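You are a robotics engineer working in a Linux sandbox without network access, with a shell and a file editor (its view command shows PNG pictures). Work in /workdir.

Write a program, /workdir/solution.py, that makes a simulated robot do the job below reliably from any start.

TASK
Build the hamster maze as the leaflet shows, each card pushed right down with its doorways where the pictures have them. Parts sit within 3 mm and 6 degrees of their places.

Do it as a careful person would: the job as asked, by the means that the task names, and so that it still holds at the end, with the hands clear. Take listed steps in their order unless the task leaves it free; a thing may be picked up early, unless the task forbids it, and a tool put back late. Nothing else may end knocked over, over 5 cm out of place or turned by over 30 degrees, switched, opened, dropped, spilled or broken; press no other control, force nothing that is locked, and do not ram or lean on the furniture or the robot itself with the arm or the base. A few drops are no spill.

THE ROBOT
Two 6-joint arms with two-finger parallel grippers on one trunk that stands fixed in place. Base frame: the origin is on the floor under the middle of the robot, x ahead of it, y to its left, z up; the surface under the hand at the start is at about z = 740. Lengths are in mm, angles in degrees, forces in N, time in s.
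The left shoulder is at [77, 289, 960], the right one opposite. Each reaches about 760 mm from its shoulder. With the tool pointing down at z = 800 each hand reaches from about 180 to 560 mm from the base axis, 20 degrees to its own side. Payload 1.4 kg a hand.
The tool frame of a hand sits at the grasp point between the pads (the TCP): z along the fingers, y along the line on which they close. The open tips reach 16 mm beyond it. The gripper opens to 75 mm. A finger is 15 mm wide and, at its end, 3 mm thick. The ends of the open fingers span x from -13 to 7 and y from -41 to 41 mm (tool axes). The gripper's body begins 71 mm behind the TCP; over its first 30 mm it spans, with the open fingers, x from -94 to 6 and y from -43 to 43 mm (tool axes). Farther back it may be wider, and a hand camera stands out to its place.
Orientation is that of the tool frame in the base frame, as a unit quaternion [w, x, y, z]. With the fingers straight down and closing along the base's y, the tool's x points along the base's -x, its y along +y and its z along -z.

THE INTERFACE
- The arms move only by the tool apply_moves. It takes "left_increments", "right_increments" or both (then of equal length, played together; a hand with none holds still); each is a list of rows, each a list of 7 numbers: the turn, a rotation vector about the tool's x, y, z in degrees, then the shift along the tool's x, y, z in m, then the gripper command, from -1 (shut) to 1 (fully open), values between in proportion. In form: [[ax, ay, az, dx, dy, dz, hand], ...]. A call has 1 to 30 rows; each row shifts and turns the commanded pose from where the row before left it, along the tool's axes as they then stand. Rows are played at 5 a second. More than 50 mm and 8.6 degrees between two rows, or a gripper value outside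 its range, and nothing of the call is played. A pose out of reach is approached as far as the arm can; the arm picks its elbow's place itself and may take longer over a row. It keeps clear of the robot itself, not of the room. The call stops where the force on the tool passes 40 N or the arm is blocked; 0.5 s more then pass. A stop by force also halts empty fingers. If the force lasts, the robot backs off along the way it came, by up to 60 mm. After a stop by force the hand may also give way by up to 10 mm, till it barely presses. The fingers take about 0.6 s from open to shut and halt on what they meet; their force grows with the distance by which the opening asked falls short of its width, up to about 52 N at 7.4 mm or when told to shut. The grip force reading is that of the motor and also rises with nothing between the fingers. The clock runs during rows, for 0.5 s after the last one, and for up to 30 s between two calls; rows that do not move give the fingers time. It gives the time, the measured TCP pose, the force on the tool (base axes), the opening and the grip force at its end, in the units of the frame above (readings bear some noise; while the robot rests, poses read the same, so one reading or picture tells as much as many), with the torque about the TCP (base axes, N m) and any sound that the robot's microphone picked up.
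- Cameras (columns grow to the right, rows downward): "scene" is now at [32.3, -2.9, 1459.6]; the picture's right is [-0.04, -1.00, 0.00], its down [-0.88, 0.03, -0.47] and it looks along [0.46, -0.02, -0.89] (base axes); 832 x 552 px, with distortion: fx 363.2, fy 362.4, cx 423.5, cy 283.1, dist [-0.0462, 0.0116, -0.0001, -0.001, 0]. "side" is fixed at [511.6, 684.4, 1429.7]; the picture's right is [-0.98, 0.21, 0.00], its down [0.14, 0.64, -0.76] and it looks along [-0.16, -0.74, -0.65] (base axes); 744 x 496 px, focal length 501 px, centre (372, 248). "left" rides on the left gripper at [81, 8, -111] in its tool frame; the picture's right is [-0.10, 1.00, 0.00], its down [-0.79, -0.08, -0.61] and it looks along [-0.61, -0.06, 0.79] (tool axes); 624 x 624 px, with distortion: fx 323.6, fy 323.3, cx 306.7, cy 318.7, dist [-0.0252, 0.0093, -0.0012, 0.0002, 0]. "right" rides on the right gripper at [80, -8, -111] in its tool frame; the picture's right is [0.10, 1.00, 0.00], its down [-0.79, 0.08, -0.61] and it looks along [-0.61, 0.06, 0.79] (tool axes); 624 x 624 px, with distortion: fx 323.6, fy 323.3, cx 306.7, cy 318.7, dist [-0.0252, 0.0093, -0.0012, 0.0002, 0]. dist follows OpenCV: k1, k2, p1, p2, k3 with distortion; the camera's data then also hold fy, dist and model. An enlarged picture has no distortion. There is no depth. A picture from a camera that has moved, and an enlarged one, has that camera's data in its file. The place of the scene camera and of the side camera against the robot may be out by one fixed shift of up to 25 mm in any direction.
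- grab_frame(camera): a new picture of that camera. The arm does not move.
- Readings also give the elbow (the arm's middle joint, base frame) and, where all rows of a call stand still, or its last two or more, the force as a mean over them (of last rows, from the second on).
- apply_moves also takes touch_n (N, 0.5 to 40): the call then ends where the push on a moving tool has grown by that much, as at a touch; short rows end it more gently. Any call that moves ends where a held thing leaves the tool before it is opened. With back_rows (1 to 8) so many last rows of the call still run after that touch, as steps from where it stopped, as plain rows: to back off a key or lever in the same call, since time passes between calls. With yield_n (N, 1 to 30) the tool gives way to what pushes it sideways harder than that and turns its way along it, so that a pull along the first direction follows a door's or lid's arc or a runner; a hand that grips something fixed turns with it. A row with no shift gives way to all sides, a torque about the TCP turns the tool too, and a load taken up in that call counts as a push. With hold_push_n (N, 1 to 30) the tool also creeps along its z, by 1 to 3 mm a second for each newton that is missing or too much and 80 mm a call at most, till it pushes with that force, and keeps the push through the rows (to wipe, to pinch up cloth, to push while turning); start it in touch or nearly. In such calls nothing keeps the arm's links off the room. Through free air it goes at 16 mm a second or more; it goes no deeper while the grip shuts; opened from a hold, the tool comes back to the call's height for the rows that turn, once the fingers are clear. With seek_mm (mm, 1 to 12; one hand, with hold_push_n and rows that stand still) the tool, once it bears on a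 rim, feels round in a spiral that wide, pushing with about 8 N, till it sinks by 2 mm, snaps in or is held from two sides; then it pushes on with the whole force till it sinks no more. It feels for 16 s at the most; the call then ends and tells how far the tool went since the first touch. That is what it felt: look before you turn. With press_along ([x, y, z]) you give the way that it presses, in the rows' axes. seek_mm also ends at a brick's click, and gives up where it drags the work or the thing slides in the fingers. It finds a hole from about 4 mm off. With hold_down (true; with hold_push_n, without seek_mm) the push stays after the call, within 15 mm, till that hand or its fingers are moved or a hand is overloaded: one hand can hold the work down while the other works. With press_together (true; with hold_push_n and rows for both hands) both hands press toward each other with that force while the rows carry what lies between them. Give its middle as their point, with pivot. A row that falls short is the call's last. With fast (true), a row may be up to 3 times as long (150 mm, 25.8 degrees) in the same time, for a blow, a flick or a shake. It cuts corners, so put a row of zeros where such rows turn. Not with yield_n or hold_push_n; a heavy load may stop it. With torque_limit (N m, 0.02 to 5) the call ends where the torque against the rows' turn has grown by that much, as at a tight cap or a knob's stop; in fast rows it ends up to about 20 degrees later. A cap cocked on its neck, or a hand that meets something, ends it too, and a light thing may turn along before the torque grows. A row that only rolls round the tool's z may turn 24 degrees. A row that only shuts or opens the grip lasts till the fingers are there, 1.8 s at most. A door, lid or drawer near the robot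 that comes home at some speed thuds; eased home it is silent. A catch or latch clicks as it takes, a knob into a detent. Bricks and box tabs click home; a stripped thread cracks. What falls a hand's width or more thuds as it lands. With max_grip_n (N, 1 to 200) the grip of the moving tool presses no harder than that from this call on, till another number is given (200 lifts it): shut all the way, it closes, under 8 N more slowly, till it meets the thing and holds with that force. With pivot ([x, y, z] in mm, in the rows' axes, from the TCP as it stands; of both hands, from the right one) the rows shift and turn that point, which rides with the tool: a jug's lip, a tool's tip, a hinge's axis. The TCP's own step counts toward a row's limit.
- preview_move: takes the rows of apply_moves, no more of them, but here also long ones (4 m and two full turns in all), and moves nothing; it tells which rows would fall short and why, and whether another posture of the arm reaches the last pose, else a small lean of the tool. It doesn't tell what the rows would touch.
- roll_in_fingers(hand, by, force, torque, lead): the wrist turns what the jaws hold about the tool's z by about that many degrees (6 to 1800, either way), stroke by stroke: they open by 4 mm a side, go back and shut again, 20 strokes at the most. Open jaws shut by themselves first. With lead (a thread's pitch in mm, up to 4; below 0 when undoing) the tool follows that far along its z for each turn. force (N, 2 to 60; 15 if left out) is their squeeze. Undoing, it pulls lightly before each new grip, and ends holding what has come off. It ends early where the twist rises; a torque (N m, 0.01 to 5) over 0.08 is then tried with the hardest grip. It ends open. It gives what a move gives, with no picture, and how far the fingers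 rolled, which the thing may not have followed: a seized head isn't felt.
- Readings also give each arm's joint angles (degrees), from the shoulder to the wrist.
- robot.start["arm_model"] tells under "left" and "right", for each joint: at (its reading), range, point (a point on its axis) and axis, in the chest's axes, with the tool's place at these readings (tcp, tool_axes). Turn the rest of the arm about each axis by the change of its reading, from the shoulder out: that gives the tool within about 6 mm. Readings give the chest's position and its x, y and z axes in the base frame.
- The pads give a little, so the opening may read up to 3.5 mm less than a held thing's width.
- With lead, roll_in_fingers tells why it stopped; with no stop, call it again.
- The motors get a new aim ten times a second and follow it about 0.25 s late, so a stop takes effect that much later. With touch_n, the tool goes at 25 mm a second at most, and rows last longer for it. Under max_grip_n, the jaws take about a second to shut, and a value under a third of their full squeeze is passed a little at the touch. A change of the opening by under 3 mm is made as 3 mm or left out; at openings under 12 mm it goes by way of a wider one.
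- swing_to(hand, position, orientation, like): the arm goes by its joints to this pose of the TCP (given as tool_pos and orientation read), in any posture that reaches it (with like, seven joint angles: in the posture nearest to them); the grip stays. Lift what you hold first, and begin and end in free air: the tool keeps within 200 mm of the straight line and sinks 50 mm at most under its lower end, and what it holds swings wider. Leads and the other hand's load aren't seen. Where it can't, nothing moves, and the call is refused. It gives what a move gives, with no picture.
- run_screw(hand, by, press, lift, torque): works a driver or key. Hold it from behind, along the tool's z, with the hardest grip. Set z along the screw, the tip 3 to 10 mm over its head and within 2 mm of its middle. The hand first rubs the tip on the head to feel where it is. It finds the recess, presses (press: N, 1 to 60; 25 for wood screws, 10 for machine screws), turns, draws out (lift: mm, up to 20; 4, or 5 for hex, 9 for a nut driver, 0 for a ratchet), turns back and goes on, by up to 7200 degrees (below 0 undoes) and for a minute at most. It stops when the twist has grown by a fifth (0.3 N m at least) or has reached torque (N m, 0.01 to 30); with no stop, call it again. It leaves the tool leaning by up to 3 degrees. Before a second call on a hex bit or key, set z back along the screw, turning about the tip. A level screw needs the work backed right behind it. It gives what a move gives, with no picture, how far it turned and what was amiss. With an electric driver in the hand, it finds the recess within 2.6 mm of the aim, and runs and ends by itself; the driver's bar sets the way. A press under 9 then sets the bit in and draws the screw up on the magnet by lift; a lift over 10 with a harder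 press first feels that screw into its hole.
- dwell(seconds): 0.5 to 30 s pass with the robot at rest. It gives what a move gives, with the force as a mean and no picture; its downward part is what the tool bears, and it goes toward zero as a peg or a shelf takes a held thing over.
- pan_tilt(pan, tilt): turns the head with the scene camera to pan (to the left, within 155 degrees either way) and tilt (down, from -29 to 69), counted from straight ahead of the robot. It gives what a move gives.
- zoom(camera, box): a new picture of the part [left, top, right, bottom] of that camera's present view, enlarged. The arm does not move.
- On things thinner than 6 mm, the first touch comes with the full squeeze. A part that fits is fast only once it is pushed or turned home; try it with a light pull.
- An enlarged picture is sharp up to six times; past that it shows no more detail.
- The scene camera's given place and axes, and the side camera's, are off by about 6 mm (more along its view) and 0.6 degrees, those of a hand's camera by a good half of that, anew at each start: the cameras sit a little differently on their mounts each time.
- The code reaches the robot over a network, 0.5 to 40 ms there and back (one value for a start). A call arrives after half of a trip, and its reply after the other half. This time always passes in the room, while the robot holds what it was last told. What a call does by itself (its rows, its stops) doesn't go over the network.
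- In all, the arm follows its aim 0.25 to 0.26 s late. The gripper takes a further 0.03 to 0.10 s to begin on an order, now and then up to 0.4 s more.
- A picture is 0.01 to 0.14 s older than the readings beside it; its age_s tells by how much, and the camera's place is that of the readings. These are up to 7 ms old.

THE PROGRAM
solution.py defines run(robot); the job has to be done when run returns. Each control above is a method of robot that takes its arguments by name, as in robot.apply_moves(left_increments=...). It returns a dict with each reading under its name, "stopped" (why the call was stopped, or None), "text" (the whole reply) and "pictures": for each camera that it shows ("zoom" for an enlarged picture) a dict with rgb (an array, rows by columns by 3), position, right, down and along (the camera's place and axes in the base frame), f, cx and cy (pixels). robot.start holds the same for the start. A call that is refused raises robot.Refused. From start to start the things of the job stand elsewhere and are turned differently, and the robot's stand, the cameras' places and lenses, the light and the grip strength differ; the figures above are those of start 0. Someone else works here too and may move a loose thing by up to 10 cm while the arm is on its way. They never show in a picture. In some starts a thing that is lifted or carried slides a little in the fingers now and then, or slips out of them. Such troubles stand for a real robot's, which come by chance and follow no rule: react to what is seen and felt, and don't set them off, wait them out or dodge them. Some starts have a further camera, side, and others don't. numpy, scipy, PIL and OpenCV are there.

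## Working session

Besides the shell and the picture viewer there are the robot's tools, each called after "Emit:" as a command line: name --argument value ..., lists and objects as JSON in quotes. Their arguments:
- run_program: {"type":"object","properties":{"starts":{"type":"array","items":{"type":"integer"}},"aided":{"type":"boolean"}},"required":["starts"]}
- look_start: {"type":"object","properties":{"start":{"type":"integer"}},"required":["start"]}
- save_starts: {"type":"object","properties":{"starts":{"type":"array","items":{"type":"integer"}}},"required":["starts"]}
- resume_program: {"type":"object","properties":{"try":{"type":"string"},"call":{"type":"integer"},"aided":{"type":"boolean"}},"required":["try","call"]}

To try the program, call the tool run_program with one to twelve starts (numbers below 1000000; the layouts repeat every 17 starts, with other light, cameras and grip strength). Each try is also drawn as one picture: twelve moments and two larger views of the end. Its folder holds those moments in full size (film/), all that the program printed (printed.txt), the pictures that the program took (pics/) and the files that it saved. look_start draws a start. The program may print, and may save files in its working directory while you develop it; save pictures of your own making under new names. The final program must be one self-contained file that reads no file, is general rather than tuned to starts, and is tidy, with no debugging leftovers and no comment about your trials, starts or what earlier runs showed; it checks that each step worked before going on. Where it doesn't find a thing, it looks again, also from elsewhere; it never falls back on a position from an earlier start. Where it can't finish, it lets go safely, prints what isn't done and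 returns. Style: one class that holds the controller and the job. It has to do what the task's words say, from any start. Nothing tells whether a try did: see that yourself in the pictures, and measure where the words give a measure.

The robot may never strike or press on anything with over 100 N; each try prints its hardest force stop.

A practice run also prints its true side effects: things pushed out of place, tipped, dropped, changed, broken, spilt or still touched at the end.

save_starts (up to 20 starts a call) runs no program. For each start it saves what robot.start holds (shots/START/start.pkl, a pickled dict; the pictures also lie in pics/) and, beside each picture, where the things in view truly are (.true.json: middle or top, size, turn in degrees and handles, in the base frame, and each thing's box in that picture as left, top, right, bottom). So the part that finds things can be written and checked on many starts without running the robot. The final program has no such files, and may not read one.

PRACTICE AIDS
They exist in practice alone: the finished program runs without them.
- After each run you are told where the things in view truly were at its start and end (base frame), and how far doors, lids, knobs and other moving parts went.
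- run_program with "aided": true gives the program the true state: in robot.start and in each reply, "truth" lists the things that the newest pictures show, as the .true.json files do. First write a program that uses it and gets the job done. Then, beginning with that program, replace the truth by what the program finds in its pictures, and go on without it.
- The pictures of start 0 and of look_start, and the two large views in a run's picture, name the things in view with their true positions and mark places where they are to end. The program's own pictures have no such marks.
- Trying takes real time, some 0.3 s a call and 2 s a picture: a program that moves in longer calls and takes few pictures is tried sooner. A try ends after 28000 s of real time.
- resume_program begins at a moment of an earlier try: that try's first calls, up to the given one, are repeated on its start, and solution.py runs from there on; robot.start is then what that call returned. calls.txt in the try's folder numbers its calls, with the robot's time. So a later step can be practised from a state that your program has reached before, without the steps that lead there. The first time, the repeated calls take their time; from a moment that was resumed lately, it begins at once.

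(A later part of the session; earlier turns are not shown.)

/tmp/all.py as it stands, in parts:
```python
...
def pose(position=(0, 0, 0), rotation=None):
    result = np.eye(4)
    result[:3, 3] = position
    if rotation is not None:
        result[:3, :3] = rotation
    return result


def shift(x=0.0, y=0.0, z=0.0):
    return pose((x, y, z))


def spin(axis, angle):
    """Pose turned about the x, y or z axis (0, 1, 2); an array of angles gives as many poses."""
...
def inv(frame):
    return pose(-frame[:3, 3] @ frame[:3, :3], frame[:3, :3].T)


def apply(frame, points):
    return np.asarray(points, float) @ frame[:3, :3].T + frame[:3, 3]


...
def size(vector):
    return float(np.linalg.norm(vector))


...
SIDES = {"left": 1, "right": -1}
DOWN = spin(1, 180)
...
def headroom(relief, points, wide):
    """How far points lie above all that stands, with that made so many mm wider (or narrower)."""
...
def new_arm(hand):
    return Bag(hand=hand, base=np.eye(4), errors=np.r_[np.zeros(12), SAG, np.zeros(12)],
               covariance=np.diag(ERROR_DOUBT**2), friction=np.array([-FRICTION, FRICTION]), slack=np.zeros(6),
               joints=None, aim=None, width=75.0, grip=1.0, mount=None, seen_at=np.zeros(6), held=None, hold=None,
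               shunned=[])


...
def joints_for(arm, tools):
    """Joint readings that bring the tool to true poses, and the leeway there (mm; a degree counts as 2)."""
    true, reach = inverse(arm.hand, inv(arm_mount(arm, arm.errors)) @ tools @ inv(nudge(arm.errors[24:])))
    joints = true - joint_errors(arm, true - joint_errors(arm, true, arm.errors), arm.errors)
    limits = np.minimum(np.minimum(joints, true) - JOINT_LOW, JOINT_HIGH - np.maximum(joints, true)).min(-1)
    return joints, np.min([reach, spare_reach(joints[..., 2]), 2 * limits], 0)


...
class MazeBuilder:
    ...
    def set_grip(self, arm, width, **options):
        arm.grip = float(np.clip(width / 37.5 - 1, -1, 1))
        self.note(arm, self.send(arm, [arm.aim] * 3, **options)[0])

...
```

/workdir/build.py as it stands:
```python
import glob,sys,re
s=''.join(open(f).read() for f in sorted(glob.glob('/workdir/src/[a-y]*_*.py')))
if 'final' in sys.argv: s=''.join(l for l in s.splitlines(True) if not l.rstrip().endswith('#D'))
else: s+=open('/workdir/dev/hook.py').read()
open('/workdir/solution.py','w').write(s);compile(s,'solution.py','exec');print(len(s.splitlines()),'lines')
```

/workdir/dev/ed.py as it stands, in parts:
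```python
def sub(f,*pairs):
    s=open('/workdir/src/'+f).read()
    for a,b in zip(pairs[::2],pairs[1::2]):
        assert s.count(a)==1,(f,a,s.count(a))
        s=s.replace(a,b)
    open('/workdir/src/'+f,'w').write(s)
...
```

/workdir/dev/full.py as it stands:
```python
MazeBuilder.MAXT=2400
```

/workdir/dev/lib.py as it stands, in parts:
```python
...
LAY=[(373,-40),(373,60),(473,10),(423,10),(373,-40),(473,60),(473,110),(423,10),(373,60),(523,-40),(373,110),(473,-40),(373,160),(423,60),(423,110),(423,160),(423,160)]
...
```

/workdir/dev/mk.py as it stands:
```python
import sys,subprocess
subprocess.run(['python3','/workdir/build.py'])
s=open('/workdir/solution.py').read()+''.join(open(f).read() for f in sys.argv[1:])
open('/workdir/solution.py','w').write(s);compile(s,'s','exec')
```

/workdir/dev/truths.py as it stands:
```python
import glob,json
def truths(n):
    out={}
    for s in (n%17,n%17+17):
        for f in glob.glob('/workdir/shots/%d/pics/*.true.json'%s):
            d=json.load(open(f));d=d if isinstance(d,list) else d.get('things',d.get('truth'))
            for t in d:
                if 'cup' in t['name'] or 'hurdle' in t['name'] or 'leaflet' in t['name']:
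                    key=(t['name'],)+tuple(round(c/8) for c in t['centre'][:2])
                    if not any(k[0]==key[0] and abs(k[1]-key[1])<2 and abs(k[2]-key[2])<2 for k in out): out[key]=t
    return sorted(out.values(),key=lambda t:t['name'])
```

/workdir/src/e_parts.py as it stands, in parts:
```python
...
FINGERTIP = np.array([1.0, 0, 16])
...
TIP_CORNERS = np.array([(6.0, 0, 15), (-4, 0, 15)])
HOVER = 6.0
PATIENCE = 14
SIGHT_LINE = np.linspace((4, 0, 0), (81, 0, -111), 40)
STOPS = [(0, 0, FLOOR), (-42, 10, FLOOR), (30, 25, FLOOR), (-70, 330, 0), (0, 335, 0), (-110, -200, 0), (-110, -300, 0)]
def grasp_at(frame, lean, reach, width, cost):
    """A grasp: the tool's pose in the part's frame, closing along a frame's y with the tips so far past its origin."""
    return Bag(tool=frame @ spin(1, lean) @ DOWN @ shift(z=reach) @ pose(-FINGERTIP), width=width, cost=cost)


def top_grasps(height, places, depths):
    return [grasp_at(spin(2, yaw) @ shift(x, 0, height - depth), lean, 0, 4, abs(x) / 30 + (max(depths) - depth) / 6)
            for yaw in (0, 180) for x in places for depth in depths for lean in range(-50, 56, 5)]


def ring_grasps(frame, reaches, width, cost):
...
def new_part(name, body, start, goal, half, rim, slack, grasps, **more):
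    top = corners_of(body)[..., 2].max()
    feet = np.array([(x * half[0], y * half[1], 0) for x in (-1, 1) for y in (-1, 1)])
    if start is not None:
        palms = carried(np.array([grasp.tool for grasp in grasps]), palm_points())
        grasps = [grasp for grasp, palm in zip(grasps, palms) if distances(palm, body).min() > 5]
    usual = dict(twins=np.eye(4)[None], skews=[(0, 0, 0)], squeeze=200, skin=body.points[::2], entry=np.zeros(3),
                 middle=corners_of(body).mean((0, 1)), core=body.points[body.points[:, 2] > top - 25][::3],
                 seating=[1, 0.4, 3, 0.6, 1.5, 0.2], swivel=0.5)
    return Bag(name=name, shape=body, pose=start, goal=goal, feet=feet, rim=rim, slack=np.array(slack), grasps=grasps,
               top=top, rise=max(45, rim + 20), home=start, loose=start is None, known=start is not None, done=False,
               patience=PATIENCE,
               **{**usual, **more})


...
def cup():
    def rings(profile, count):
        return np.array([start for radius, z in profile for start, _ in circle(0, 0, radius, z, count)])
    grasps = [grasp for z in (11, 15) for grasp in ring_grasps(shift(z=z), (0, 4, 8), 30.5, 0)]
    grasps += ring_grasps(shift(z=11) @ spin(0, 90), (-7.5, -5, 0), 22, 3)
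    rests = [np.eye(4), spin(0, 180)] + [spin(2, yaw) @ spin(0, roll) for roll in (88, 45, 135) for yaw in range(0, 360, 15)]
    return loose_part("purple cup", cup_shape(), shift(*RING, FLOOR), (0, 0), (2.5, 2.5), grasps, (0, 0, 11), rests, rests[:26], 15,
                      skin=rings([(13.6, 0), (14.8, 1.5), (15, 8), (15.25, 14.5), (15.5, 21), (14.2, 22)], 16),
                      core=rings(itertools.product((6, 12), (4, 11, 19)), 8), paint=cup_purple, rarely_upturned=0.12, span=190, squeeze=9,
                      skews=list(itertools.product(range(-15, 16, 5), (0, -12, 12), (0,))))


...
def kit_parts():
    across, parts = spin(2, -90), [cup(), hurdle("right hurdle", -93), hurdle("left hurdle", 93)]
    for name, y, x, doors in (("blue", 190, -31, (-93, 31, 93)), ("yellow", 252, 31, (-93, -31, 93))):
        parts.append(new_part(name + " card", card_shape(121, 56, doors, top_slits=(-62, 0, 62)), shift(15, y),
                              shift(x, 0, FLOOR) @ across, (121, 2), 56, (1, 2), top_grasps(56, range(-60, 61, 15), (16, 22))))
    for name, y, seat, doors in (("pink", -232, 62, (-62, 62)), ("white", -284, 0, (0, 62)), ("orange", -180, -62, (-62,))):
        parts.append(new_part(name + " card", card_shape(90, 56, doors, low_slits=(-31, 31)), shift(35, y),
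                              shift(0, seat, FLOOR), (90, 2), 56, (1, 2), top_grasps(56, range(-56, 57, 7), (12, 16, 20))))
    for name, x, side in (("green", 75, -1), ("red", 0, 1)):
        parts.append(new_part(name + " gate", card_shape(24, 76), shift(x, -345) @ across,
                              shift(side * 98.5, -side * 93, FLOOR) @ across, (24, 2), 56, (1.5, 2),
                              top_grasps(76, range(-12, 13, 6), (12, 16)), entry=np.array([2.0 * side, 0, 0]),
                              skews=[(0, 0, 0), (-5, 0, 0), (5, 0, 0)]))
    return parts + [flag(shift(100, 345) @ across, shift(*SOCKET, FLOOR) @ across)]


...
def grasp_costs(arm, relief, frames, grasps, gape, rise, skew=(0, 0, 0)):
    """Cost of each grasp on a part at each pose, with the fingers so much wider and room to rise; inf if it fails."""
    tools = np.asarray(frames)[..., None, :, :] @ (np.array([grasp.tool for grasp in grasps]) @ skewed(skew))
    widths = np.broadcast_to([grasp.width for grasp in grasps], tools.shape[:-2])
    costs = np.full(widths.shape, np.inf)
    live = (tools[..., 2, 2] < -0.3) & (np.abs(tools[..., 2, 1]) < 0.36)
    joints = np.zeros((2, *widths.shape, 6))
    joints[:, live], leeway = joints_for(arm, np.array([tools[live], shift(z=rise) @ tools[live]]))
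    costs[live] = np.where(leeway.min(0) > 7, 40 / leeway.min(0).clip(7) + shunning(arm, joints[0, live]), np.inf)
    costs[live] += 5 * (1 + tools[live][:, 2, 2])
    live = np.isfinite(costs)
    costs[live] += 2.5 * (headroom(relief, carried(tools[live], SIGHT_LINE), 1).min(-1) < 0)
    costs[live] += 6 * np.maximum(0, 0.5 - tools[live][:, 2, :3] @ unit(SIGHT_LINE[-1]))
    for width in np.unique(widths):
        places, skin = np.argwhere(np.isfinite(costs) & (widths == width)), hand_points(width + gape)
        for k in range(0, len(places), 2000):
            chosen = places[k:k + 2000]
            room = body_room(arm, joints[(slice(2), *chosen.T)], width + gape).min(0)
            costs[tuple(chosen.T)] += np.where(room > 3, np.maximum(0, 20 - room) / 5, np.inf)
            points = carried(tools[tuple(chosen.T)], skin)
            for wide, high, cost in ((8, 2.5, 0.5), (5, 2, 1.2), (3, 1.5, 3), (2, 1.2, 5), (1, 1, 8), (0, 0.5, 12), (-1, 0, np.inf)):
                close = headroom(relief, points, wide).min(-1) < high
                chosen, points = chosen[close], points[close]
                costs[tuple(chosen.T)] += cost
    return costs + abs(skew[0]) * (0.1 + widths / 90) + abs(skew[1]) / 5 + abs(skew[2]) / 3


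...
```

```bash
cd /workdir; cat src/h_job.py src/y_run.py
```

```text
    # ------------------------------------------------------------ handling

    def pick(self, part):
        """Take a part up; gives the arm that holds it."""
        if not part.known:
            self.find(part)
        relief = relief_of(self.scenery(part))
        move = best_pick(self.arms, part, relief)
        if move.cost == np.inf:
            raise self.Setback("no hand can bring the " + part.name + " to its place")
        arm, grasp, width = move.arm, move.grasp.tool @ skewed(move.skew), move.grasp.width
        part.pose = part.pose @ move.twin
        gape = widest_gape(relief, part.pose @ grasp, width, least_gape(move.skew))
        self.log("PICK", part.name, arm.hand, round(move.cost, 1), "width", width, "gape", gape, move.skew, (part.pose @ grasp)[:3, 2], (part.pose @ grasp)[:3, 3])  #D
        self.set_grip(arm, width + gape)
        self.approach(arm, part.pose @ grasp, 45)
        self.follow(arm, part)
        self.descend(arm, shift(z=24) @ part.pose @ grasp, ROUGHLY)
        self.follow(arm, part)
        self.descend(arm, part.pose @ grasp, np.array([2, 0.4 + gape / 20, 4, 1.5, 2, 1.5]), 4)
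        self.follow(arm, part)
        self.settle(arm, part.pose @ grasp, pose(FINGERTIP), np.array([1.2, 1.5 if part.loose else 0.7, 1, 1.2, 2, 1]))
        self.log("at grasp", gap(part.pose @ grasp @ pose(FINGERTIP), tool_at(arm) @ pose(FINGERTIP)))  #D
        self.set_grip(arm, 0, max_grip_n=part.squeeze)
        self.log("width", arm.width)  #D
        if not max(1.5, width - 4.5) < arm.width < width + gape - 1.5:
            part.known = not part.loose
            self.set_grip(arm, width + gape)
            raise self.Setback("the fingers have missed the " + part.name)
        self.take_hold(arm, part, move.grasp.tool @ shift(move.skew[2]))
        return arm

    def rise(self, arm, height):
        self.stroke(arm, shift(z=height) @ tool_at(arm), free=False)

    def release(self, arm, rest):
        """Let go of the part in a hand, which then has the given pose, and draw the hand up."""
        part, arm.held = arm.held, None
        self.play(arm, [arm.joints], free=False)
        gape = widest_gape(relief_of(self.scenery(part)), tool_at(arm), arm.width, max(5, 12.5 - arm.width))
        self.set_grip(arm, arm.width + gape)
        part.pose = rest
        self.rise(arm, 45)

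    def set_down(self, arm, place):
        """Put a loose part down on its way."""
        part = arm.held
        self.approach(arm, place.pose @ inv(arm.hold), 45)
        self.watch(arm)
        self.descend(arm, shift(z=12) @ place.pose @ inv(arm.hold), ROUGHLY)
        self.watch(arm)
        for depth in (2, 5, 8):
            self.stroke(arm, shift(z=-depth) @ place.pose @ inv(arm.hold), 3, free=False)
            self.log("set down", gap(place.pose, tool_at(arm) @ arm.hold), (tool_at(arm) @ arm.hold)[2, 3] - place.pose[2, 3])  #D
            if (tool_at(arm) @ arm.hold)[2, 3] < place.pose[2, 3] + 1:
                break
        self.release(arm, place.rest)
        part.known = False

    def line_up(self, arm, goal, rim, slack, feet):
        """Bring what a hand holds over a goal's rim, onto the arc on which the shoulder alone lets it in.

        The other joints then stay as they are, and add no scatter.
        """
        def hover():
            entering = joints_for(arm, shift(z=rim - 1) @ goal @ inv(arm.hold))[0]
            return tool_at(arm, dipped(arm, entering, arm.hold, goal[2, 3] + rim + HOVER))

        allowed = np.array([*slack * 0.45, 3.5, 1, 0.7, np.degrees(0.45 * slack[1] / max(20, feet[:, 0].max()))])
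        self.descend(arm, shift(z=2) @ hover(), ROUGHLY, 3)
        for _ in range(3):
            self.watch(arm) if arm.held else self.look(arm)
            miss = misses(feet, tool_at(arm, dipped(arm, arm.joints, arm.hold, goal[2, 3] + rim - 1)) @ arm.hold, goal)
            self.log("hover", miss[[0, 3]].ravel(), (tool_at(arm) @ arm.hold)[2, 3] - goal[2, 3] - rim)  #D
            if (np.abs(miss[:, :2]) < 0.65 * slack).all():
                break
            self.settle(arm, hover(), arm.hold, allowed, dip=True)

    def sink(self, arm, goal, rim, entry=np.zeros(3), insist=0.6):
        """Bring what a hand holds down to a goal, in short steps; gives the height at which it stops."""
        hold = arm.hold

        def way(z):
            return pose(entry * np.interp(z - rim, [-25, -8, -3], [0, -1.2, 1])) @ shift(z=z) @ goal @ inv(hold)

        height, stalls = (tool_at(arm) @ hold)[2, 3] - goal[2, 3], 0
        while stalls < 2 and height > 0.5:
            if height > rim - 1.5:
                low = min(height - 3, max(height - 8, rim - 3.5))
                path = list(np.linspace(arm.joints, dipped(arm, arm.joints, hold, goal[2, 3] + low), 3)[1:])
            else:
                path = joints_for(arm, np.array([way(z) for z in np.linspace(height, max(height - 6.5, -4), 5)[1:]]))[0]
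            self.play(arm, path, free=False, insist=insist)
            before, height = height, (tool_at(arm) @ hold)[2, 3] - goal[2, 3]
            stalls = stalls + (0.7 if height > rim + 1.5 else 1) if before - height < 1.5 else 0
            self.log("down", gap(goal, tool_at(arm) @ hold))  #D
        return height

    def insert(self, arm, goal, rim):
        """Put the part in a hand into a seat and let go of it; tells whether it went in."""
        part = arm.held
        self.approach(arm, goal @ inv(arm.hold), max(45, rim + 20))
        self.watch(arm, closely=True)
        for aside in ((0, 0), (0, 0), (0, 0), (1, 0), (-1, 0), (0, 0.5), (0, -0.5)):
            aim = goal @ shift(*part.slack * aside)
            self.line_up(arm, pose(part.entry) @ aim, rim, part.slack, part.feet)
            down = self.sink(arm, aim, rim, part.entry) < 1
            if down or misses(part.feet, self.watch(arm, closely=True), goal)[:, 2].max() < 0.8 * rim - 1:
                self.log("IN", part.name, down)  #D
                self.release(arm, goal)
                return True
            self.log("CAUGHT", misses(part.feet, tool_at(arm) @ arm.hold, goal)[[0, 3]].ravel())  #D
            self.stroke(arm, shift(z=rim + 12) @ goal @ inv(arm.hold), 4, free=False)
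        return False

    def put_back(self, arm):
        """Free a hand of a part that will not go in, to take it anew."""
        part = arm.held
        if part.loose:
            self.set_down(arm, best_place(self.arms, arm, relief_of(self.scenery(part)), False))
        elif not self.insert(arm, part.home, RACK_TOP):
            raise self.Setback("the " + part.name + " will not go back into its rack")

    def press(self, part):
        """Push a card down in its seat with shut fingers, where it stands highest; gives how high it then feels."""
        relief, half = relief_of(self.scenery(part)), part.feet.max()
        spot = np.clip(30 * part.pose[2, 0], -0.6, 0.6) * half
        pushes = top_grasps(part.top + 3, spot + np.linspace(-0.3, 0.3, 7) * half, (0,))
        costs = np.array([grasp_costs(arm, relief, part.pose, pushes, -3, 15) for arm in self.arms])
        a, k = least(costs + [abs(push.tool[0, 2]) * 4 + abs(apply(push.tool, FINGERTIP)[0] - spot) / 15 for push in pushes])
        if costs[a, k] == np.inf:
            raise self.Setback("no hand can push the " + part.name + " down")
        arm, tool = self.arms[a], part.pose @ pushes[k].tool
        arm.hold = pose(min(TIP_CORNERS, key=lambda corner: apply(tool, corner)[2]), tool[:3, :3].T @ part.goal[:3, :3])
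        along = apply(inv(part.goal) @ tool, arm.hold[:3, 3])[0]
        below = part.goal @ shift(along, 0, part.top - 4)
        rim = max(4, apply(inv(below) @ part.pose, (along, 0, part.top))[2])
        self.set_grip(arm, 0, max_grip_n=15)
        self.approach(arm, tool, 25)
        self.look(arm)
        self.line_up(arm, below, rim + 1, np.array([6, 1.4]), np.zeros((4, 3)))
        high = self.sink(arm, below, rim - 1) - 4
        self.log("pressed", high)  #D
        for aside in (3, -3, 0):
            if high > 1.5:
                high = self.sink(arm, below @ shift(aside), np.inf, insist=2) - 4
                self.log("pressed", high)  #D
        self.rise(arm, 40)
        return high

    def inspect(self, part):
        """Look across a card or the flag in its seat, and correct its pose; gives the doubt about its height."""
        views = []
        if part.feet.max() < 30:
            for arm in self.arms:
                self.park(arm)
            views.append(self.side_view(part, part.goal))
        arm, tool = self.viewpoint(part, [part.goal, part.goal @ spin(2, 180)])
        if arm:
            self.approach(arm, tool, 0)
            views.append(self.look_at(arm, part))
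        starts = [shift(z=z) @ part.goal for z in (0, 5, 10, 16, 22, 28, 35, 42)]
        starts += [part.goal @ spin(2, angle) for angle in (-45, -30, -15, 15, 30, 45) if part.swivel > 1]
        fit = max((fit_edges(views, part.shape, start, part.seating, (8, 6, 4, 3, 2, 2)) for start in starts),
                  key=lambda fit: fit.share - fit.pose[2, 3] / 200)
        self.log("inspect", arm.hand, round(fit.share, 2), int(fit.count), gap(part.goal, fit.pose), fit.doubt)  #D
        part.pose = fit.pose
        if fit.share < 0.5:
            part.known = False
            raise self.Setback("the " + part.name + " is not in its seat")
        return fit.doubt[2]

    def check(self, part):
        """Look at a part that has been let go in its seat, and push a card down that stands high."""
        def height():
            return misses(part.feet, part.pose, part.goal)[:, 2].max()

        if part.loose:
            part.known = False
            self.find(part)
            miss = min(np.abs(misses(part.feet, part.pose @ twin, part.goal)).max() for twin in part.twins)
            part.done = miss < 2.8 and part.pose[2, 2] > 0.995
            self.log("placed", part.done, miss)  #D
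            return
        doubt = self.inspect(part)
        if part.swivel > 1:
            part.done = height() < 2.5 and size(gap(part.goal, part.pose)[3:]) < 5
        else:
            part.done = height() + doubt < 2
            for _ in range(3):
                if not part.done:
                    felt = self.press(part)
                    doubt = self.inspect(part)
                    part.done = felt < 2 and height() < 1.5 + 2 * doubt or height() + doubt < 2
        self.log("placed", part.done)  #D
        part.pose = part.goal if part.done else part.pose

    def advance(self, part):
        """Bring a part to its goal, or a move nearer to it."""
        arm = next((arm for arm in self.arms if arm.held is part), None) or self.pick(part)
        place = best_place(self.arms, arm, relief_of(self.scenery(part)), True)
        self.log("PLACE", round(place.cost, 1), place.pose[:3, 3], place.pose[:3, 2], place.rest is None)  #D
        if place.rest is not None:
            self.set_down(arm, place)
        elif self.insert(arm, place.pose, part.rim):
            self.check(part)
        else:
            self.put_back(arm)
            raise self.Setback("the " + part.name + " has not gone into its seat")

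    def recover(self):
        """Draw the hands up after a setback, and mark the posture that led to it."""
        if self.latest:
            self.latest[0].shunned.append(self.latest[1])
        for arm in self.arms:
            if arm.held and arm.width < arm.held_width - 2:
                part, frame, arm.held = arm.held, tool_at(arm) @ arm.hold, None
                part.pose, part.known = shift(z=-frame[2, 3]) @ frame, False
            if tool_at(arm)[2, 3] < 100:
                self.rise(arm, 45)

    def do_step(self, parts):
        """Work on the parts of one of the leaflet's steps, each in turn, until all are in place."""
        while not all(part.done for part in parts):
            waiting = [arm.held for arm in self.arms if arm.held] or [part for part in parts if not part.done]
            part = max(waiting, key=lambda part: min(part.patience, PATIENCE - 5))
            if part.patience <= 0:
                raise self.Setback("the " + part.name + " will not go to its place")
            part.patience -= 1
            try:
                self.advance(part)
            except self.Setback as setback:
                self.log("SETBACK", setback)  #D
                self.setback()  #D
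                part.patience -= 1
                self.recover()
        for arm in self.arms:
            arm.shunned = []

    def prepare(self):
        """Find the cameras' places on the hands, the kit and the loose parts."""
        for arm in self.arms:
            self.find_mount(arm)
        self.find_kit()
        for arm in self.arms:
            self.look(arm)
        self.survey()

    def let_go(self, arm):
        """Free a hand when the job is given up: the part goes back, or else down on what is under it."""
        try:
            self.put_back(arm)
        except self.Setback:
            if arm.held:
                room = headroom(relief_of(self.scenery()), apply(tool_at(arm), self.hand_skin(arm)), 0).min()
                self.stroke(arm, shift(z=-max(0, room)) @ tool_at(arm), free=False)
                self.release(arm, tool_at(arm) @ arm.hold)

    def build(self):
        troubles = self.Setback, self.robot.Refused
        try:
            self.prepare()
            steps = [self.parts[:3]] + [[part] for part in self.parts[3:]]
            steps = [steps[k] for k in self.STEPS]  #D
            for parts in steps:
                self.do_step(parts)
        except troubles as trouble:
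            print("Stopped, as", trouble)
        for arm in sorted(self.arms, key=lambda arm: not arm.held):
            try:
                if arm.held:
                    self.let_go(arm)
                self.park(arm)
            except troubles as trouble:
                print("The", arm.hand, "hand is not clear, as", trouble)
        undone = [part.name for part in self.parts if not part.done]
        print("Not in place: " + ", ".join(undone) if undone else "The maze is built.")


def run(robot):
    MazeBuilder(robot).build()
```

```bash
cd /workdir; cat dev/ed.py; cat dev/t30.py; cat dev/lib.py | head -60; python3 -c "
import json
d=json.load(open('shots/9/pics/000_scene.true.json'))
for t in (d if isinstance(d,list) else d.get('things',d)): print(t['name'],t.get('centre'),t.get('size'))
" 2>&1 | head -30
```

```text
def sub(f,*pairs):
    s=open('/workdir/src/'+f).read()
    for a,b in zip(pairs[::2],pairs[1::2]):
        assert s.count(a)==1,(f,a,s.count(a))
        s=s.replace(a,b)
    open('/workdir/src/'+f,'w').write(s)
def cut(f,a,b,new):
    s=open('/workdir/src/'+f).read();i=s.index(a);j=s.index(b,i) if b else len(s);open('/workdir/src/'+f,'w').write(s[:i]+new+s[j:])
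exec(open('/workdir/dev/lib.py').read());exec(open('/workdir/dev/truths.py').read())
import os
def true_poses(t,p):
    cup='cup' in t['name'];c=shift(z=-11 if cup else -9)
    if t['tilt'] in(0,180): out=[spin(2,t['yaw'])@spin(0,t['tilt'])]
    elif t['tilt']==46: out=[spin(2,t['yaw'])@spin(1,-46)]
    elif cup: out=[spin(2,t['yaw'])@spin(k,s*88) for k in (0,) for s in (1,-1)]
    else: out=[spin(2,t['yaw'])@spin(0,s*90) for s in(1,-1)]
    return [pose(p)@o@c for o in out]
def desc(T): return '(%d,%d) t%d'%(T[0,3],T[1,3],np.degrees(np.arccos(np.clip(T[2,2],-1,1))))
for n in map(int,sys.argv[1:]):
    arms=[new_arm(h) for h in SIDES];t0=time.time();parts=kit_parts()
    for a in arms: a.base=inv(shift(*LAY[n],757))
    fixed=[maze_shape(),board_shape(),moved(shift(205,40,TABLE),leaflet_shape())]
    T=[t for t in truths(n) if 'leaf' not in t['name']]
    opts=[true_poses(t,np.array(t['centre'])-[*LAY[n],757]) for t in T]
    for p,o in zip(parts,opts): p.pose=o[0]
    for i,p in enumerate(parts):
      rel=relief_of(joined(fixed+[moved(q.pose,q.shape) for q in parts if q is not p]))
      if os.environ.get('ONLY','') not in p.name or not p.loose and 'gate' not in p.name and 'flag' not in p.name: p.pose=p.goal;continue
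      for start in (opts[i][:2 if i==0 else 1] if i<3 else [p.pose]):
        p.pose=start;out=[];t0=time.time()
        for k in range(6):
            m=best_pick(arms,p,rel)
            if m.cost==np.inf: out.append('INF');break
            m.arm.held,m.arm.hold,m.arm.width=p,inv(m.grasp.tool),m.grasp.width-1;q=best_place(arms,m.arm,rel,True)
            a,b=p.pose@m.twin@m.grasp.tool@skewed(m.skew),q.pose@m.grasp.tool
            pts=apply(a,hand_points(m.grasp.width+least_gape(m.skew)));cl=sum(headroom(rel,pts,w).min()>1 for w in range(-1,9))-2
            out.append('%.1f %s w%d cl%d lean %d>%d%s %.1f %s'%(m.cost,m.arm.hand[0],m.grasp.width,cl,np.degrees(np.arcsin(-a[2,0])),np.degrees(np.arcsin(-b[2,0])),' sk%s'%(m.skew,) if any(m.skew) else '',q.cost,'GOAL' if q.rest is None else desc(q.rest)))
            if q.rest is None: break
            p.pose=q.rest
        print(n,p.name[:6],desc(start),' | '.join(out),'%.0fs'%(time.time()-t0),flush=True)
      p.pose=p.goal
import glob,pickle,json,time,sys
_s=''.join(open(_f).read() for _f in sorted(glob.glob('/workdir/src/[a-y]*_*.py')));open('/tmp/all.py','w').write(_s);exec(compile(_s,'/tmp/all.py','exec'))
np.set_printoptions(precision=2,suppress=True,linewidth=190)
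def loadpic(path):
    path=path.replace('.png','').replace('.json','')
    d=json.load(open(path+'.json'));d['rgb']=cv2.imread(path+'.png')[:,:,::-1].copy()
    return d
LAY=[(373,-40),(373,60),(473,10),(423,10),(373,-40),(473,60),(473,110),(423,10),(373,60),(523,-40),(373,110),(473,-40),(373,160),(423,60),(423,110),(423,160),(423,160)]
def overlay(view,body,frame,im=None,col=(255,0,255),k=1):
    if im is None: im=cv2.resize(view.rgb[:,:,::-1].astype(np.uint8),None,fx=k,fy=k,interpolation=cv2.INTER_CUBIC)
    P,T=in_sight(view,body,frame,9999)
    if len(P):
      for a,b in zip(project(view,apply(frame,P-T*.7)),project(view,apply(frame,P+T*.7))): cv2.line(im,tuple((((a+.5)*k-.5)*16).astype(int)),tuple((((b+.5)*k-.5)*16).astype(int)),col,1,16,4)
    return im
def sheet(ims,n,path='/tmp/a.png',w=None):
    if w: ims=[cv2.resize(i,(w,round(w*ims[0].shape[0]/ims[0].shape[1])),interpolation=cv2.INTER_AREA) for i in ims]
    ims=list(ims)+[np.zeros_like(ims[0])]*(-len(ims)%n)
    cv2.imwrite(path,np.vstack([np.hstack(ims[i:i+n]) for i in range(0,len(ims),n)]))
def rpose(r,h):
    q=r[h+'_orientation'];return pose(r[h+'_tool_pos'],Rotation.from_quat([*q[1:],q[0]]).as_matrix())
def fullkit():
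    L=[maze_shape(),board_shape()]
    for y,d in((190,(-93,31,93)),(252,(-93,-31,93))): L.append(moved(shift(15,y),card_shape(121,56,d,(-62,0,62))))
    for y,d in((-180,(-62,)),(-232,(-62,62)),(-284,(0,62))): L.append(moved(shift(35,y),card_shape(90,56,d,(),(-31,31))))
    for x in(0,75): L.append(moved(shift(x,-345)@spin(2,-90),card_shape(24,76)))
    L.append(moved(shift(100,345)@spin(2,-90),flag_shape()))
    return joined(L)
def coarse(v,K,F,pivot):
    eye=v.camera
    g=np.arange(-7.5,7.6,1.25)
    tr=[eye@nudge(np.array([0,0,0,a,b,c]))@inv(eye)@F for a in g for b in g for c in np.arange(-6,6.1,2)]
    rk=rank_poses(v,K,F,tr,5);best=None;used=[]
    for T in rk:
        if any(np.abs(gap(T,U)[3:]).max()<1.5 for U in used): continue
        used.append(T)
        f=fit_edges([v],K,T,[15,15,15,3,3,3],[14,10,7,5,3,2,2],apply(inv(F),pivot),700)
        if best is None or f.share>best.share: best=f;best.n=len(used)
        if len(used)>=5 or best.share>.6: break
    return best
def load_data(run):
    D=pickle.load(open(run+'/data.pkl','rb'));fs=sorted(f for f in glob.glob(run+'/pics/*.png') if '/000_' not in f)
    n=int(run.split('start')[1]);cx,cy=LAY[n%17]
    for t in D['things']: t['p']=np.array(t['centre'])-[cx,cy,757]
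    for v in D['views']:
        v['file']=fs[v['pic']-1]
    D['n']=n;D['room']=Bag(**D['room']);return D
def data_view(v):
    w=make_view(loadpic(v['file']));w.camera=v['camera'];w.screen=Bag(**v['screen']);return w
DATA=sorted(glob.glob('/workdir/runs/01[34]_start*'))
class Run:
    def __init__(s,name):
        s.dir=sorted(glob.glob('/workdir/runs/*_start'+name))[-1] if not name.startswith('runs') else '/workdir/'+name
        s.K,s.T=pickle.load(open(s.dir+'/log.pkl','rb'))[:2];fs=sorted(f for f in glob.glob(s.dir+'/pics/*.png') if '/000_' not in f)
        s.files=dict(zip([int(l.split()[0]) for l in open(s.dir+'/calls.txt') if l.split()[-1] in('grab_frame','zoom')],fs))
    def view(s,n,without=None):
        """the picture of call n (look or hand zoom) with corrected camera; screen = hand + scenery"""
        n=min(s.files,key=lambda m:abs(m-n));k=[k for k in s.K if k['n']<=n][-1];base=make_view(loadpic(s.files[k['n']]));v=make_view(loadpic(s.files[n]))
        v.camera=k['camera']@inv(base.given)@v.given;v.k=k;parts=kit_parts();v.parts=parts;v.n=n
        v.scen=solid(joined([maze_shape(),board_shape()]+[moved(P,p.shape) for i,(p,P) in enumerate(zip(parts,k['poses'])) if P is not None and i!=without and i!=k['held']]))
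        v.screen=joined([moved(k['tool'],hand_shape(k['width'])),v.scen]);return v
striped hurdle [461.0, 237.0, 766.0] [44.0, 12.0, 18.0]
striped hurdle [646.0, 127.0, 766.0] [44.0, 12.0, 18.0]
purple treat cup [495.0, 374.0, 751.0] [31.0, 31.0, 22.0]
blue maze card [538.0, 150.0, 785.0] [242.0, 4.0, 56.0]
yellow maze card [538.0, 212.0, 785.0] [242.0, 4.0, 56.0]
pink maze card [558.0, -272.0, 785.0] [180.0, 4.0, 56.0]
white maze card [558.0, -324.0, 785.0] [180.0, 4.0, 56.0]
orange maze card [558.0, -220.0, 785.0] [180.0, 4.0, 56.0]
green start gate [598.0, -385.0, 795.0] [48.0, 4.0, 76.0]
red goal gate [523.0, -385.0, 795.0] [48.0, 4.0, 76.0]
black maze flag [623.0, 287.0, 814.0] [44.0, 8.0, 115.0]
```

```bash
cd /workdir; cat > dev/t58.py <<'E'
exec(open('/workdir/dev/lib.py').read())
for n in map(int,sys.argv[1:]):
  arms=[new_arm(h) for h in SIDES];parts=kit_parts()
  for a in arms: a.base=inv(shift(*LAY[n],757))
  for p in parts[8:10]:
    for a in arms:
      for what,F in(('rack',p.home),('rack+25',shift(z=25)@p.home),('hover',shift(z=68)@p.goal),('rim',shift(z=50)@p.goal),('half',shift(z=25)@p.goal),('goal',p.goal)):
        for yaw in(0,180):
          L=list(range(-75,76,15))
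          T=np.array([F@grasp_at(spin(2,yaw)@shift(0,0,64),l,0,4,0).tool for l in L])
          lw=joints_for(a,T)[1]
          if lw.max()>-25: print(n,p.name,a.hand,'%-8s'%what,yaw,np.round(lw).astype(int))
E
python3 dev/t58.py 9
```

```text
9 green gate left hover    0 [  35   64   94   75   48   17  -36  -51  -69  -89 -112]
9 green gate left hover    180 [-128 -103  -80  -44  -15   -2    8   15   19   16   -8]
9 green gate left rim      0 [  35   64   94   82   56   26  -21  -48  -65  -86 -109]
9 green gate left rim      180 [-125  -99  -76  -32  -15   -2    8   15   19   16   -8]
9 green gate left half     0 [  35   64   94   92   66   36   -5  -43  -60  -85 -106]
9 green gate left half     180 [-120  -94  -71  -31  -15   -2    8   15   19   16   -8]
9 green gate left goal     0 [  35   64   94  102   76   46    7  -37  -55  -85 -110]
9 green gate left goal     180 [-115  -89  -66  -31  -15   -2    8   15   19   16   -8]
9 green gate right rack     0 [ -43  -20  -12  -13  -19  -30  -45  -63  -84 -109 -138]
9 green gate right rack     180 [-119  -88  -62  -41  -26  -16  -11  -12  -18  -32  -59]
9 green gate right rack+25  0 [ -45  -23  -17  -19  -25  -36  -50  -66  -86 -109 -135]
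9 green gate right rack+25  180 [-119  -91  -66  -47  -32  -22  -17  -16  -20  -32  -56]
9 green gate right hover    0 [-169 -142 -108  -68  -40  -24  -17  -14  -17  -31  -65]
9 green gate right hover    180 [  58   80   96   51    6  -38  -78 -115 -146 -171 -187]
9 green gate right rim      0 [-168 -139 -103  -62  -37  -24  -17  -14  -17  -31  -65]
9 green gate right rim      180 [  58   80  102   57   12  -32  -73 -111 -144 -171 -189]
9 green gate right half     0 [-167 -136  -98  -55  -35  -24  -17  -14  -17  -31  -65]
9 green gate right half     180 [  58   80  105   66   21  -24  -67 -107 -142 -171 -191]
9 green gate right goal     0 [-167 -134  -94  -50  -35  -24  -17  -14  -17  -31  -65]
9 green gate right goal     180 [  58   80  105   73   28  -18  -62 -104 -141 -172 -194]
9 red gate left half     0 [ -24  -58  -96 -135 -176 -216 -256 -293 -326 -354 -374]
9 red gate left goal     0 [ -23  -55  -92 -130 -171 -212 -252 -290 -325 -354 -376]
9 red gate right rack     0 [-11  31  52  56  52  40  24  -6 -33 -53 -82]
9 red gate right rack     180 [-96 -61 -21  16  34  46  56  57  52  34 -15]
9 red gate right rack+25  0 [-14  31  45  47  42  32  15 -25 -38 -58 -87]
9 red gate right rack+25  180 [-101  -67  -42    6   27   40   47   49   44   29  -17]
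9 red gate right goal     180 [ -25  -24  -30  -42  -58  -77  -99 -123 -148 -174 -201]
```

```bash
cd /workdir; cp -r src src_ctx9; cat > /tmp/e.py <<'E'
exec(open('dev/ed.py').read())
sub('e_parts.py',
'''    return Bag(tool=frame @ spin(1, lean) @ DOWN @ shift(z=reach) @ pose(-FINGERTIP), width=width, cost=cost)


def top_grasps(height, places, depths):
    return [grasp_at(spin(2, yaw) @ shift(x, 0, height - depth), lean, 0, 4, abs(x) / 30 + (max(depths) - depth) / 6)
            for yaw in (0, 180) for x in places for depth in depths for lean in range(-50, 56, 5)]
''','''    return Bag(tool=frame @ spin(1, lean) @ DOWN @ shift(z=reach) @ pose(-FINGERTIP), width=width, cost=cost)


def top_grasps(height, places, depths, yaw=0, width=4, cost=0):
    """Grasps on the top of a card: by its faces, or turned by a yaw."""
    return [grasp_at(shift(x, 0, height - depth) @ spin(2, yaw + flip), lean, 0, width, cost + abs(x) / 30 + (max(depths) - depth) / 6)
            for flip in (0, 180) for x in places for depth in depths for lean in range(-50, 56, 5)]
''',
'''                              top_grasps(76, range(-12, 13, 6), (12, 16)), entry=np.array([2.0 * side, 0, 0]),
                              skews=[(0, 0, 0), (-5, 0, 0), (5, 0, 0)]))''',
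'''                              top_grasps(76, range(-12, 13, 6), (12, 16)) + top_grasps(76, (0,), (13, 16), 90, 48, 20),
                              entry=np.array([2.0 * side, 0, 0]), skews=[(0, 0, 0), (-5, 0, 0), (5, 0, 0)]))''',
'''            for wide, high, cost in ((8, 2.5, 0.5), (5, 2, 1.2), (3, 1.5, 3), (2, 1.2, 5), (1, 1, 8), (0, 0.5, 12), (-1, 0, np.inf)):
                close = headroom(relief, points, wide).min(-1) < high
                chosen, points = chosen[close], points[close]
                costs[tuple(chosen.T)] += cost
''','''            for wide, high, cost in ((8, 2.5, 0.5), (5, 2, 1.2), (3, 1.5, 3), (2, 1.2, 5), (1, 1, 8), (0, 0.5, 12)):
                close = headroom(relief, points, wide).min(-1) < high
                chosen, points = chosen[close], points[close]
                costs[tuple(chosen.T)] += cost
            room = np.where(skin[:, 2] > -40, headroom(relief, points, -1), headroom(relief, points, 0))
            costs[tuple(chosen[room.min(-1) < 0].T)] = np.inf
''',
"squeeze=200, ","squeeze=200, ",
)
sub('h_job.py',
"self.set_grip(arm, 0, max_grip_n=part.squeeze)","self.set_grip(arm, 0, max_grip_n=part.squeeze if part.loose or width < 10 else GENTLE)",
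"""        pushes = top_grasps(part.top + 3, spot + np.linspace(-0.3, 0.3, 7) * half, (0,))
""","""        pushes = [push for yaw in (0, 90) for push in top_grasps(part.top + 3, spot + np.linspace(-0.3, 0.3, 7) * half, (0,), yaw, 4, yaw / 10)]
""",
"[abs(push.tool[0, 2]) * 4 + abs(apply(push.tool, FINGERTIP)[0] - spot) / 15 for push in pushes]",
"[push.cost + 4 * size(push.tool[:2, 2]) + abs(apply(push.tool, FINGERTIP)[0] - spot) / 15 for push in pushes]")
sub('e_parts.py',"HOVER = 6.0\n","HOVER = 6.0\nGENTLE = 9.0\n","span=190, squeeze=9,","span=190, squeeze=GENTLE,")
E
python3 /tmp/e.py; ONLY=ga python3 dev/t30.py 9 2 5 6 11 & ONLY=flag python3 dev/t30.py 9 0 12 15; wait
```

```text
9 flag (100,345) t0 16.6 l w8 cl8 lean 55>55 9.5 GOAL 0s
9 green  (75,-345) t0 24.2 r w48 cl8 lean 25>25 2.1 GOAL 0s
9 red ga (0,-345) t0 27.4 r w48 cl8 lean 35>35 4.6 GOAL 0s
0 flag (100,345) t0 6.6 l w8 cl8 lean 35>35 3.9 GOAL 0s
2 green  (75,-345) t0 5.2 r w4 cl8 lean 25>25 sk(5, 0, 0) 2.1 GOAL 0s
2 red ga (0,-345) t0 8.8 r w4 cl8 lean -39>-39 sk(-5, 0, 0) 5.3 GOAL 0s
12 flag (100,345) t0 3.9 l w8 cl8 lean 10>10 1.3 GOAL 0s
5 green  (75,-345) t0 7.3 r w4 cl8 lean 30>30 sk(5, 0, 0) 3.3 GOAL 0s
15 flag (100,345) t0 15.4 l w8 cl8 lean 55>55 7.9 GOAL 0s
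5 red ga (0,-345) t0 8.2 r w4 cl8 lean -44>-44 4.9 GOAL 0s
6 green  (75,-345) t0 10.5 r w4 cl8 lean 40>40 5.4 GOAL 0s
6 red ga (0,-345) t0 9.4 r w4 cl8 lean -44>-44 6.1 GOAL 0s
11 green  (75,-345) t0 4.0 r w4 cl8 lean 10>10 sk(5, 0, 0) 1.9 GOAL 0s
11 red ga (0,-345) t0 10.1 r w4 cl8 lean -39>-39 sk(-5, 0, 0) 5.6 GOAL 0s
```

```bash
cd /workdir; echo "MazeBuilder.STEPS=[6,7,8]" > dev/gates.py; python3 dev/mk.py dev/gates.py
```

```text
1979 lines
```

Emit:
run_program --starts '[26,32]' --aided true

```text
start 26: the program ran to its end; ended at 269 s after 159 calls; force stops 0; side effects: none; picture: runs/032_start26/film.png
truly, at the start (base frame, mm): striped hurdle middle [461.0, 237.0, 766.0], turned 175.0 degrees; striped hurdle middle [646.0, 127.0, 766.0], turned 180.0 degrees; purple treat cup middle [495.0, 374.0, 751.0], turned 180.0 degrees; blue maze card middle [538.0, 150.0, 785.0], turned 0.0 degrees; yellow maze card middle [538.0, 212.0, 785.0], turned 0.0 degrees; pink maze card middle [558.0, -272.0, 785.0], turned 0.0 degrees; white maze card middle [558.0, -324.0, 785.0], turned 0.0 degrees; orange maze card middle [558.0, -220.0, 785.0], turned 0.0 degrees; green start gate middle [598.0, -385.0, 795.0], turned -90.0 degrees; red goal gate middle [523.0, -385.0, 795.0], turned -90.0 degrees; black maze flag middle [623.0, 287.0, 814.0], turned -90.0 degrees
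truly, at the end (base frame, mm): striped hurdle middle [461.0, 237.0, 766.0], turned 175.0 degrees; striped hurdle middle [646.0, 127.0, 766.0], turned 180.0 degrees; purple treat cup middle [495.0, 374.0, 751.0], turned 180.0 degrees; blue maze card middle [538.0, 150.0, 785.0], turned 0.0 degrees; yellow maze card middle [538.0, 212.0, 785.0], turned 0.0 degrees; pink maze card middle [558.0, -272.0, 785.0], turned 0.0 degrees; white maze card middle [558.0, -324.0, 785.0], turned 0.0 degrees; orange maze card middle [558.0, -220.0, 785.0], turned 0.0 degrees; green start gate middle [424.0, 53.0, 801.0], turned -90.0 degrees; red goal gate middle [622.0, -133.0, 801.0], turned -90.0 degrees; black maze flag middle [628.0, -88.0, 821.0], turned -90.0 degrees
Not in place: purple cup, right hurdle, left hurdle, blue card, yellow card, pink card, white card, orange card
real 339 cpu 48 {'apply_moves': 209, 'grab_frame': 39, 'pan_tilt': 9, 'dwell': 7, 'zoom': 6, 'swing_to': 23}

start 32: the program ran to its end; ended at 260 s after 173 calls; force stops 0; side effects: none; picture: runs/032_start32/film.png
truly, at the start (base frame, mm): striped hurdle middle [491.0, 527.0, 766.0], turned -106.0 degrees; striped hurdle middle [345.0, 540.0, 766.0], turned -5.0 degrees; purple treat cup middle [346.0, 470.0, 768.0], turned -33.0 degrees; blue maze card middle [438.0, 350.0, 785.0], turned 0.0 degrees; yellow maze card middle [438.0, 412.0, 785.0], turned 0.0 degrees; pink maze card middle [458.0, -72.0, 785.0], turned 0.0 degrees; white maze card middle [458.0, -124.0, 785.0], turned 0.0 degrees; orange maze card middle [458.0, -20.0, 785.0], turned 0.0 degrees; green start gate middle [498.0, -185.0, 795.0], turned -90.0 degrees; red goal gate middle [423.0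, -185.0, 795.0], turned -90.0 degrees; black maze flag middle [523.0, 487.0, 814.0], turned -90.0 degrees; maze base middle [423.0, 160.0, 788.0], turned -90.0 degrees; hamster maze kit board middle [423.0, 160.0, 758.0], turned -90.0 degrees
truly, at the end (base frame, mm): striped hurdle middle [491.0, 527.0, 766.0], turned -106.0 degrees; striped hurdle middle [345.0, 540.0, 766.0], turned -5.0 degrees; purple treat cup middle [346.0, 470.0, 768.0], turned -33.0 degrees; blue maze card middle [438.0, 350.0, 785.0], turned 0.0 degrees; yellow maze card middle [438.0, 412.0, 785.0], turned 0.0 degrees; pink maze card middle [458.0, -72.0, 785.0], turned 0.0 degrees; white maze card middle [458.0, -124.0, 785.0], turned 0.0 degrees; orange maze card middle [458.0, -20.0, 785.0], turned 0.0 degrees; green start gate middle [325.0, 253.0, 801.0], turned -90.0 degrees; red goal gate middle [522.0, 67.0, 801.0], turned -90.0 degrees; black maze flag middle [528.0, 111.0, 820.0], turned -91.0 degrees; mini soy flask middle [801.0, 365.0, 1435.0], turned -90.0 degrees; maze base middle [423.0, 160.0, 788.0], turned -90.0 degrees
Not in place: purple cup, right hurdle, left hurdle, blue card, yellow card, pink card, white card, orange card
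real 330 cpu 36 {'apply_moves': 197, 'grab_frame': 40, 'pan_tilt': 9, 'dwell': 7, 'zoom': 6, 'swing_to': 37}
```

```bash
cd /workdir; ./S 26 150 | tail -75
```

```text
 53 held 0.77 54 [-0. 0.07 -0. 0.09 -0. 0.01] slid 0.95 68 [-1.6 0.97 0.05] 1.12 
 53 TRUE held minus est [1.02 0.58 -1.16] tilt 0 est 0.57
 53 hover [-0.7 -1.02 54.82 -0.74 -0.57 55.18] 5.32
 54 down [-1.89 -2.07 59.76 0.4 0.01 0.44]
 55 down [-0.12 -3.58 51.19 -0.29 -0.69 0.43]
 56 down [-0.57 -0.62 42. -0.59 0.21 -0.06]
 57 down [-0.53 -0.59 35.16 -0.1 -0.01 0.15]
 58 down [-0.54 0.74 30.27 0.32 0.14 0.1]
 59 down [-0.04 0.55 29.3 0.24 0.08 0.03]
 60 down [-0.55 1.02 27.77 0.32 0.18 0.03]
 61 down [-0.66 -0.22 16.75 -0.1 0.16 -0.27]
 62 down [-0.34 -0.73 8.05 0.02 0.12 0.15]
 63 down [0.02 -0.27 0.32 -0.15 -0.07 0.1]
 63 IN green gate True
 72 side view scene 0.92 851 [-0.05 0.02 0.19 0.05 -0.08 0.05] [0.13 0.04 0.21]
 74 TRUE green start gate [-99. 93. 44.] yaw -90.0 tilt 0 foot 6.0
 74 inspect left 0.92 107 [0.03 0.02 -0.3 -0.02 0.15 0.01] [0.35 0.17 0.22 0.1 0.31 0.18]
 74 placed True
 74 PICK red gate right 28.6 width 48 gape 22 (0, 0, 0) [0.64 0. -0.77] [-9.52 -345. 75.9]
 78 standing 0.92 61 [0.18 0.09 -0.03 0.76 -0.01 -0.01] [0.11 0.37 0.19 0.73 0.09 0.2]
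 80 standing 0.77 49 [0.2 0.01 -0.05 0.78 -0.01 -0.01] [0.12 0.39 0.18 0.89 0.1 0.2]
 82 standing 0.73 46 [0.2 0.21 0.01 -1.03 -0.01 -0.01] [0.12 0.41 0.18 1.22 0.1 0.2]
 83 at grasp [-0.92 -0.04 -0.21 0.02 -0.14 -0.]
 84 width 47.7
 87 held 0.7 46 [-0. -0.09 -0. 0.16 0. 0.03] slid 0.71 47 [-1.74 -0.5 2.29] 2.55 
 87 TRUE held minus est [-0.35 0.5 0.06] tilt 1 est 0.71
 87 PLACE 5.1 [98.5 -93. 6.] [0. 0. 1.] True
 95 side view scene 0.84 321 [-0.12 0.14 0.81 0.02 -0.05 -0.01] [0.33 0.08 0.28]
 95 closely 0.45 48 [0.43 -0.28 -0.06 0.49 0.51 0.03] slid 0.47 53 [1.05 -1.23 1.02] 1.9 
 95 TRUE held minus est [0.49 -1.53 -0.31] tilt 0 est 0.93
 97 held 0.75 49 [-0.01 -0.12 -0.01 0.14 -0. 0.02] slid 0.81 54 [-1.5 0.41 0.39] 0.83 
 97 TRUE held minus est [-0.58 -0.24 0.38] tilt 1 est 1.0
 97 hover [0.73 0.96 54.91 0.73 1.04 55.09] 10.72
 98 down [0.08 3.89 58.36 0.18 -0.12 0.13]
 99 down [0.52 3.02 54.3 -0.2 -0.25 0.11]
 100 down [0.02 -0.64 42.37 -0.21 0.03 -0.13]
 101 down [-0.63 -1.23 34.01 0.14 0.14 -0.04]
 102 down [0.12 -0.59 27.24 -0.02 -0.14 0.2]
 103 down [0.12 -0.39 21.43 0.24 -0.01 0.13]
 104 down [0.1 -0.75 11.16 -0.01 0.04 -0.03]
 105 down [0.05 -0.55 0.32 -0.19 0.03 -0.1]
 105 IN red gate True
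 113 side view scene 0.91 806 [0.01 0.1 0.46 0.07 0.06 -0.02] [0.17 0.05 0.18]
 115 TRUE red goal gate [99. -93. 44.] yaw -90.0 tilt 0 foot 6.0
 115 inspect right 0.76 59 [0.13 0.18 -0.54 -0.45 0.07 0.] [0.44 0.36 0.35 0.34 0.37 0.19]
 115 placed True
 115 PICK flag left 15.4 width 8 gape 22 (0, 0, 0) [0.53 -0.63 -0.57] [92.47 353.97 75.42]
 119 standing 0.94 110 [0. 0.06 -0.01 0.38 0. 0.04] [0.41 0.29 0.14 0.2 0.1 0.19]
 121 standing 0.95 90 [0.38 0.18 -0.01 0.41 0. 0.04] [0.53 0.37 0.11 0.21 0.1 0.2]
 124 standing 0.93 88 [0.14 0.15 0.03 0.58 0. 0.03] [0.5 0.36 0.16 0.21 0.1 0.2]
 124 at grasp [-0.58 0.32 0.2 -0.02 -0.09 0.15]
 125 width 6.9
 128 held 0.98 40 [-0. 0.07 0. -0.05 -0. 0.] slid 1.0 41 [-1.12 0.43 -1.3] 1.89 
 128 TRUE held minus est [0.4 0.18 0.36] tilt 1 est 0.59
 128 PLACE 8.5 [104.5 -30. 6.] [0. 0. 1.] True
 134 side view scene 0.9 236 [0.02 0.09 0.45 -0.01 0.18 -0.03] [0.36 0.13 0.33]
 134 closely 0.69 81 [-1.65 -0.18 0.03 0.01 -0.48 1.11] slid 0.93 106 [-2.32 -1.69 0.42] 8.97 SLID
 134 TRUE held minus est [-0.44 0.14 0.59] tilt 1 est 0.2
 138 held 0.92 30 [-0. -0.03 -0. -0.05 -0. -0.] slid 0.89 30 [-0.85 1.47 -1.44] 3.13 
 138 TRUE held minus est [-1.31 1.26 -1.35] tilt 1 est 0.8
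 138 hover [0.07 -1.22 26.5 0.07 -1.22 26.5] 11.92
 141 held 0.85 22 [-0. 0.01 -0. -0.05 -0. -0.] slid 0.93 25 [-0.97 1.42 -1.09] 3.1 
 141 TRUE held minus est [-1.37 1.86 -2.02] tilt 1 est 0.51
 141 hover [0.08 0.27 26.5 0.08 0.27 26.5] 4.35
 142 down [-0.2 -0.16 24.87 -0.04 0.19 -0.08]
 143 down [1.78 1.54 20.85 0.31 -0.37 0.05]
 144 down [1.45 1.54 14.81 0.33 -0.23 -0.06]
 145 down [1.4 1.84 10.4 0.64 -0.32 -0.11]
 146 down [1.31 1.83 4.05 0.77 -0.39 -0.11]
 147 down [2.04 1.63 0.09 0.44 -0.62 0.15]
 147 IN flag True
 156 side view scene 0.81 622 [-0.09 0.22 0.68 -0.03 -0.16 -0.03] [0.17 0.04 0.18]
 158 TRUE black maze flag [105. -48. 64.] yaw -90.0 tilt 0 foot 6.0
 158 inspect right 0.76 155 [0.61 0.07 -1.42 -0.6 0.17 2.68] [0.36 0.76 0.31 0.5 0.19 0.6]
 158 placed True
```

```bash
cd /workdir; python3 dev/mk.py dev/full.py
```

```text
1979 lines
```

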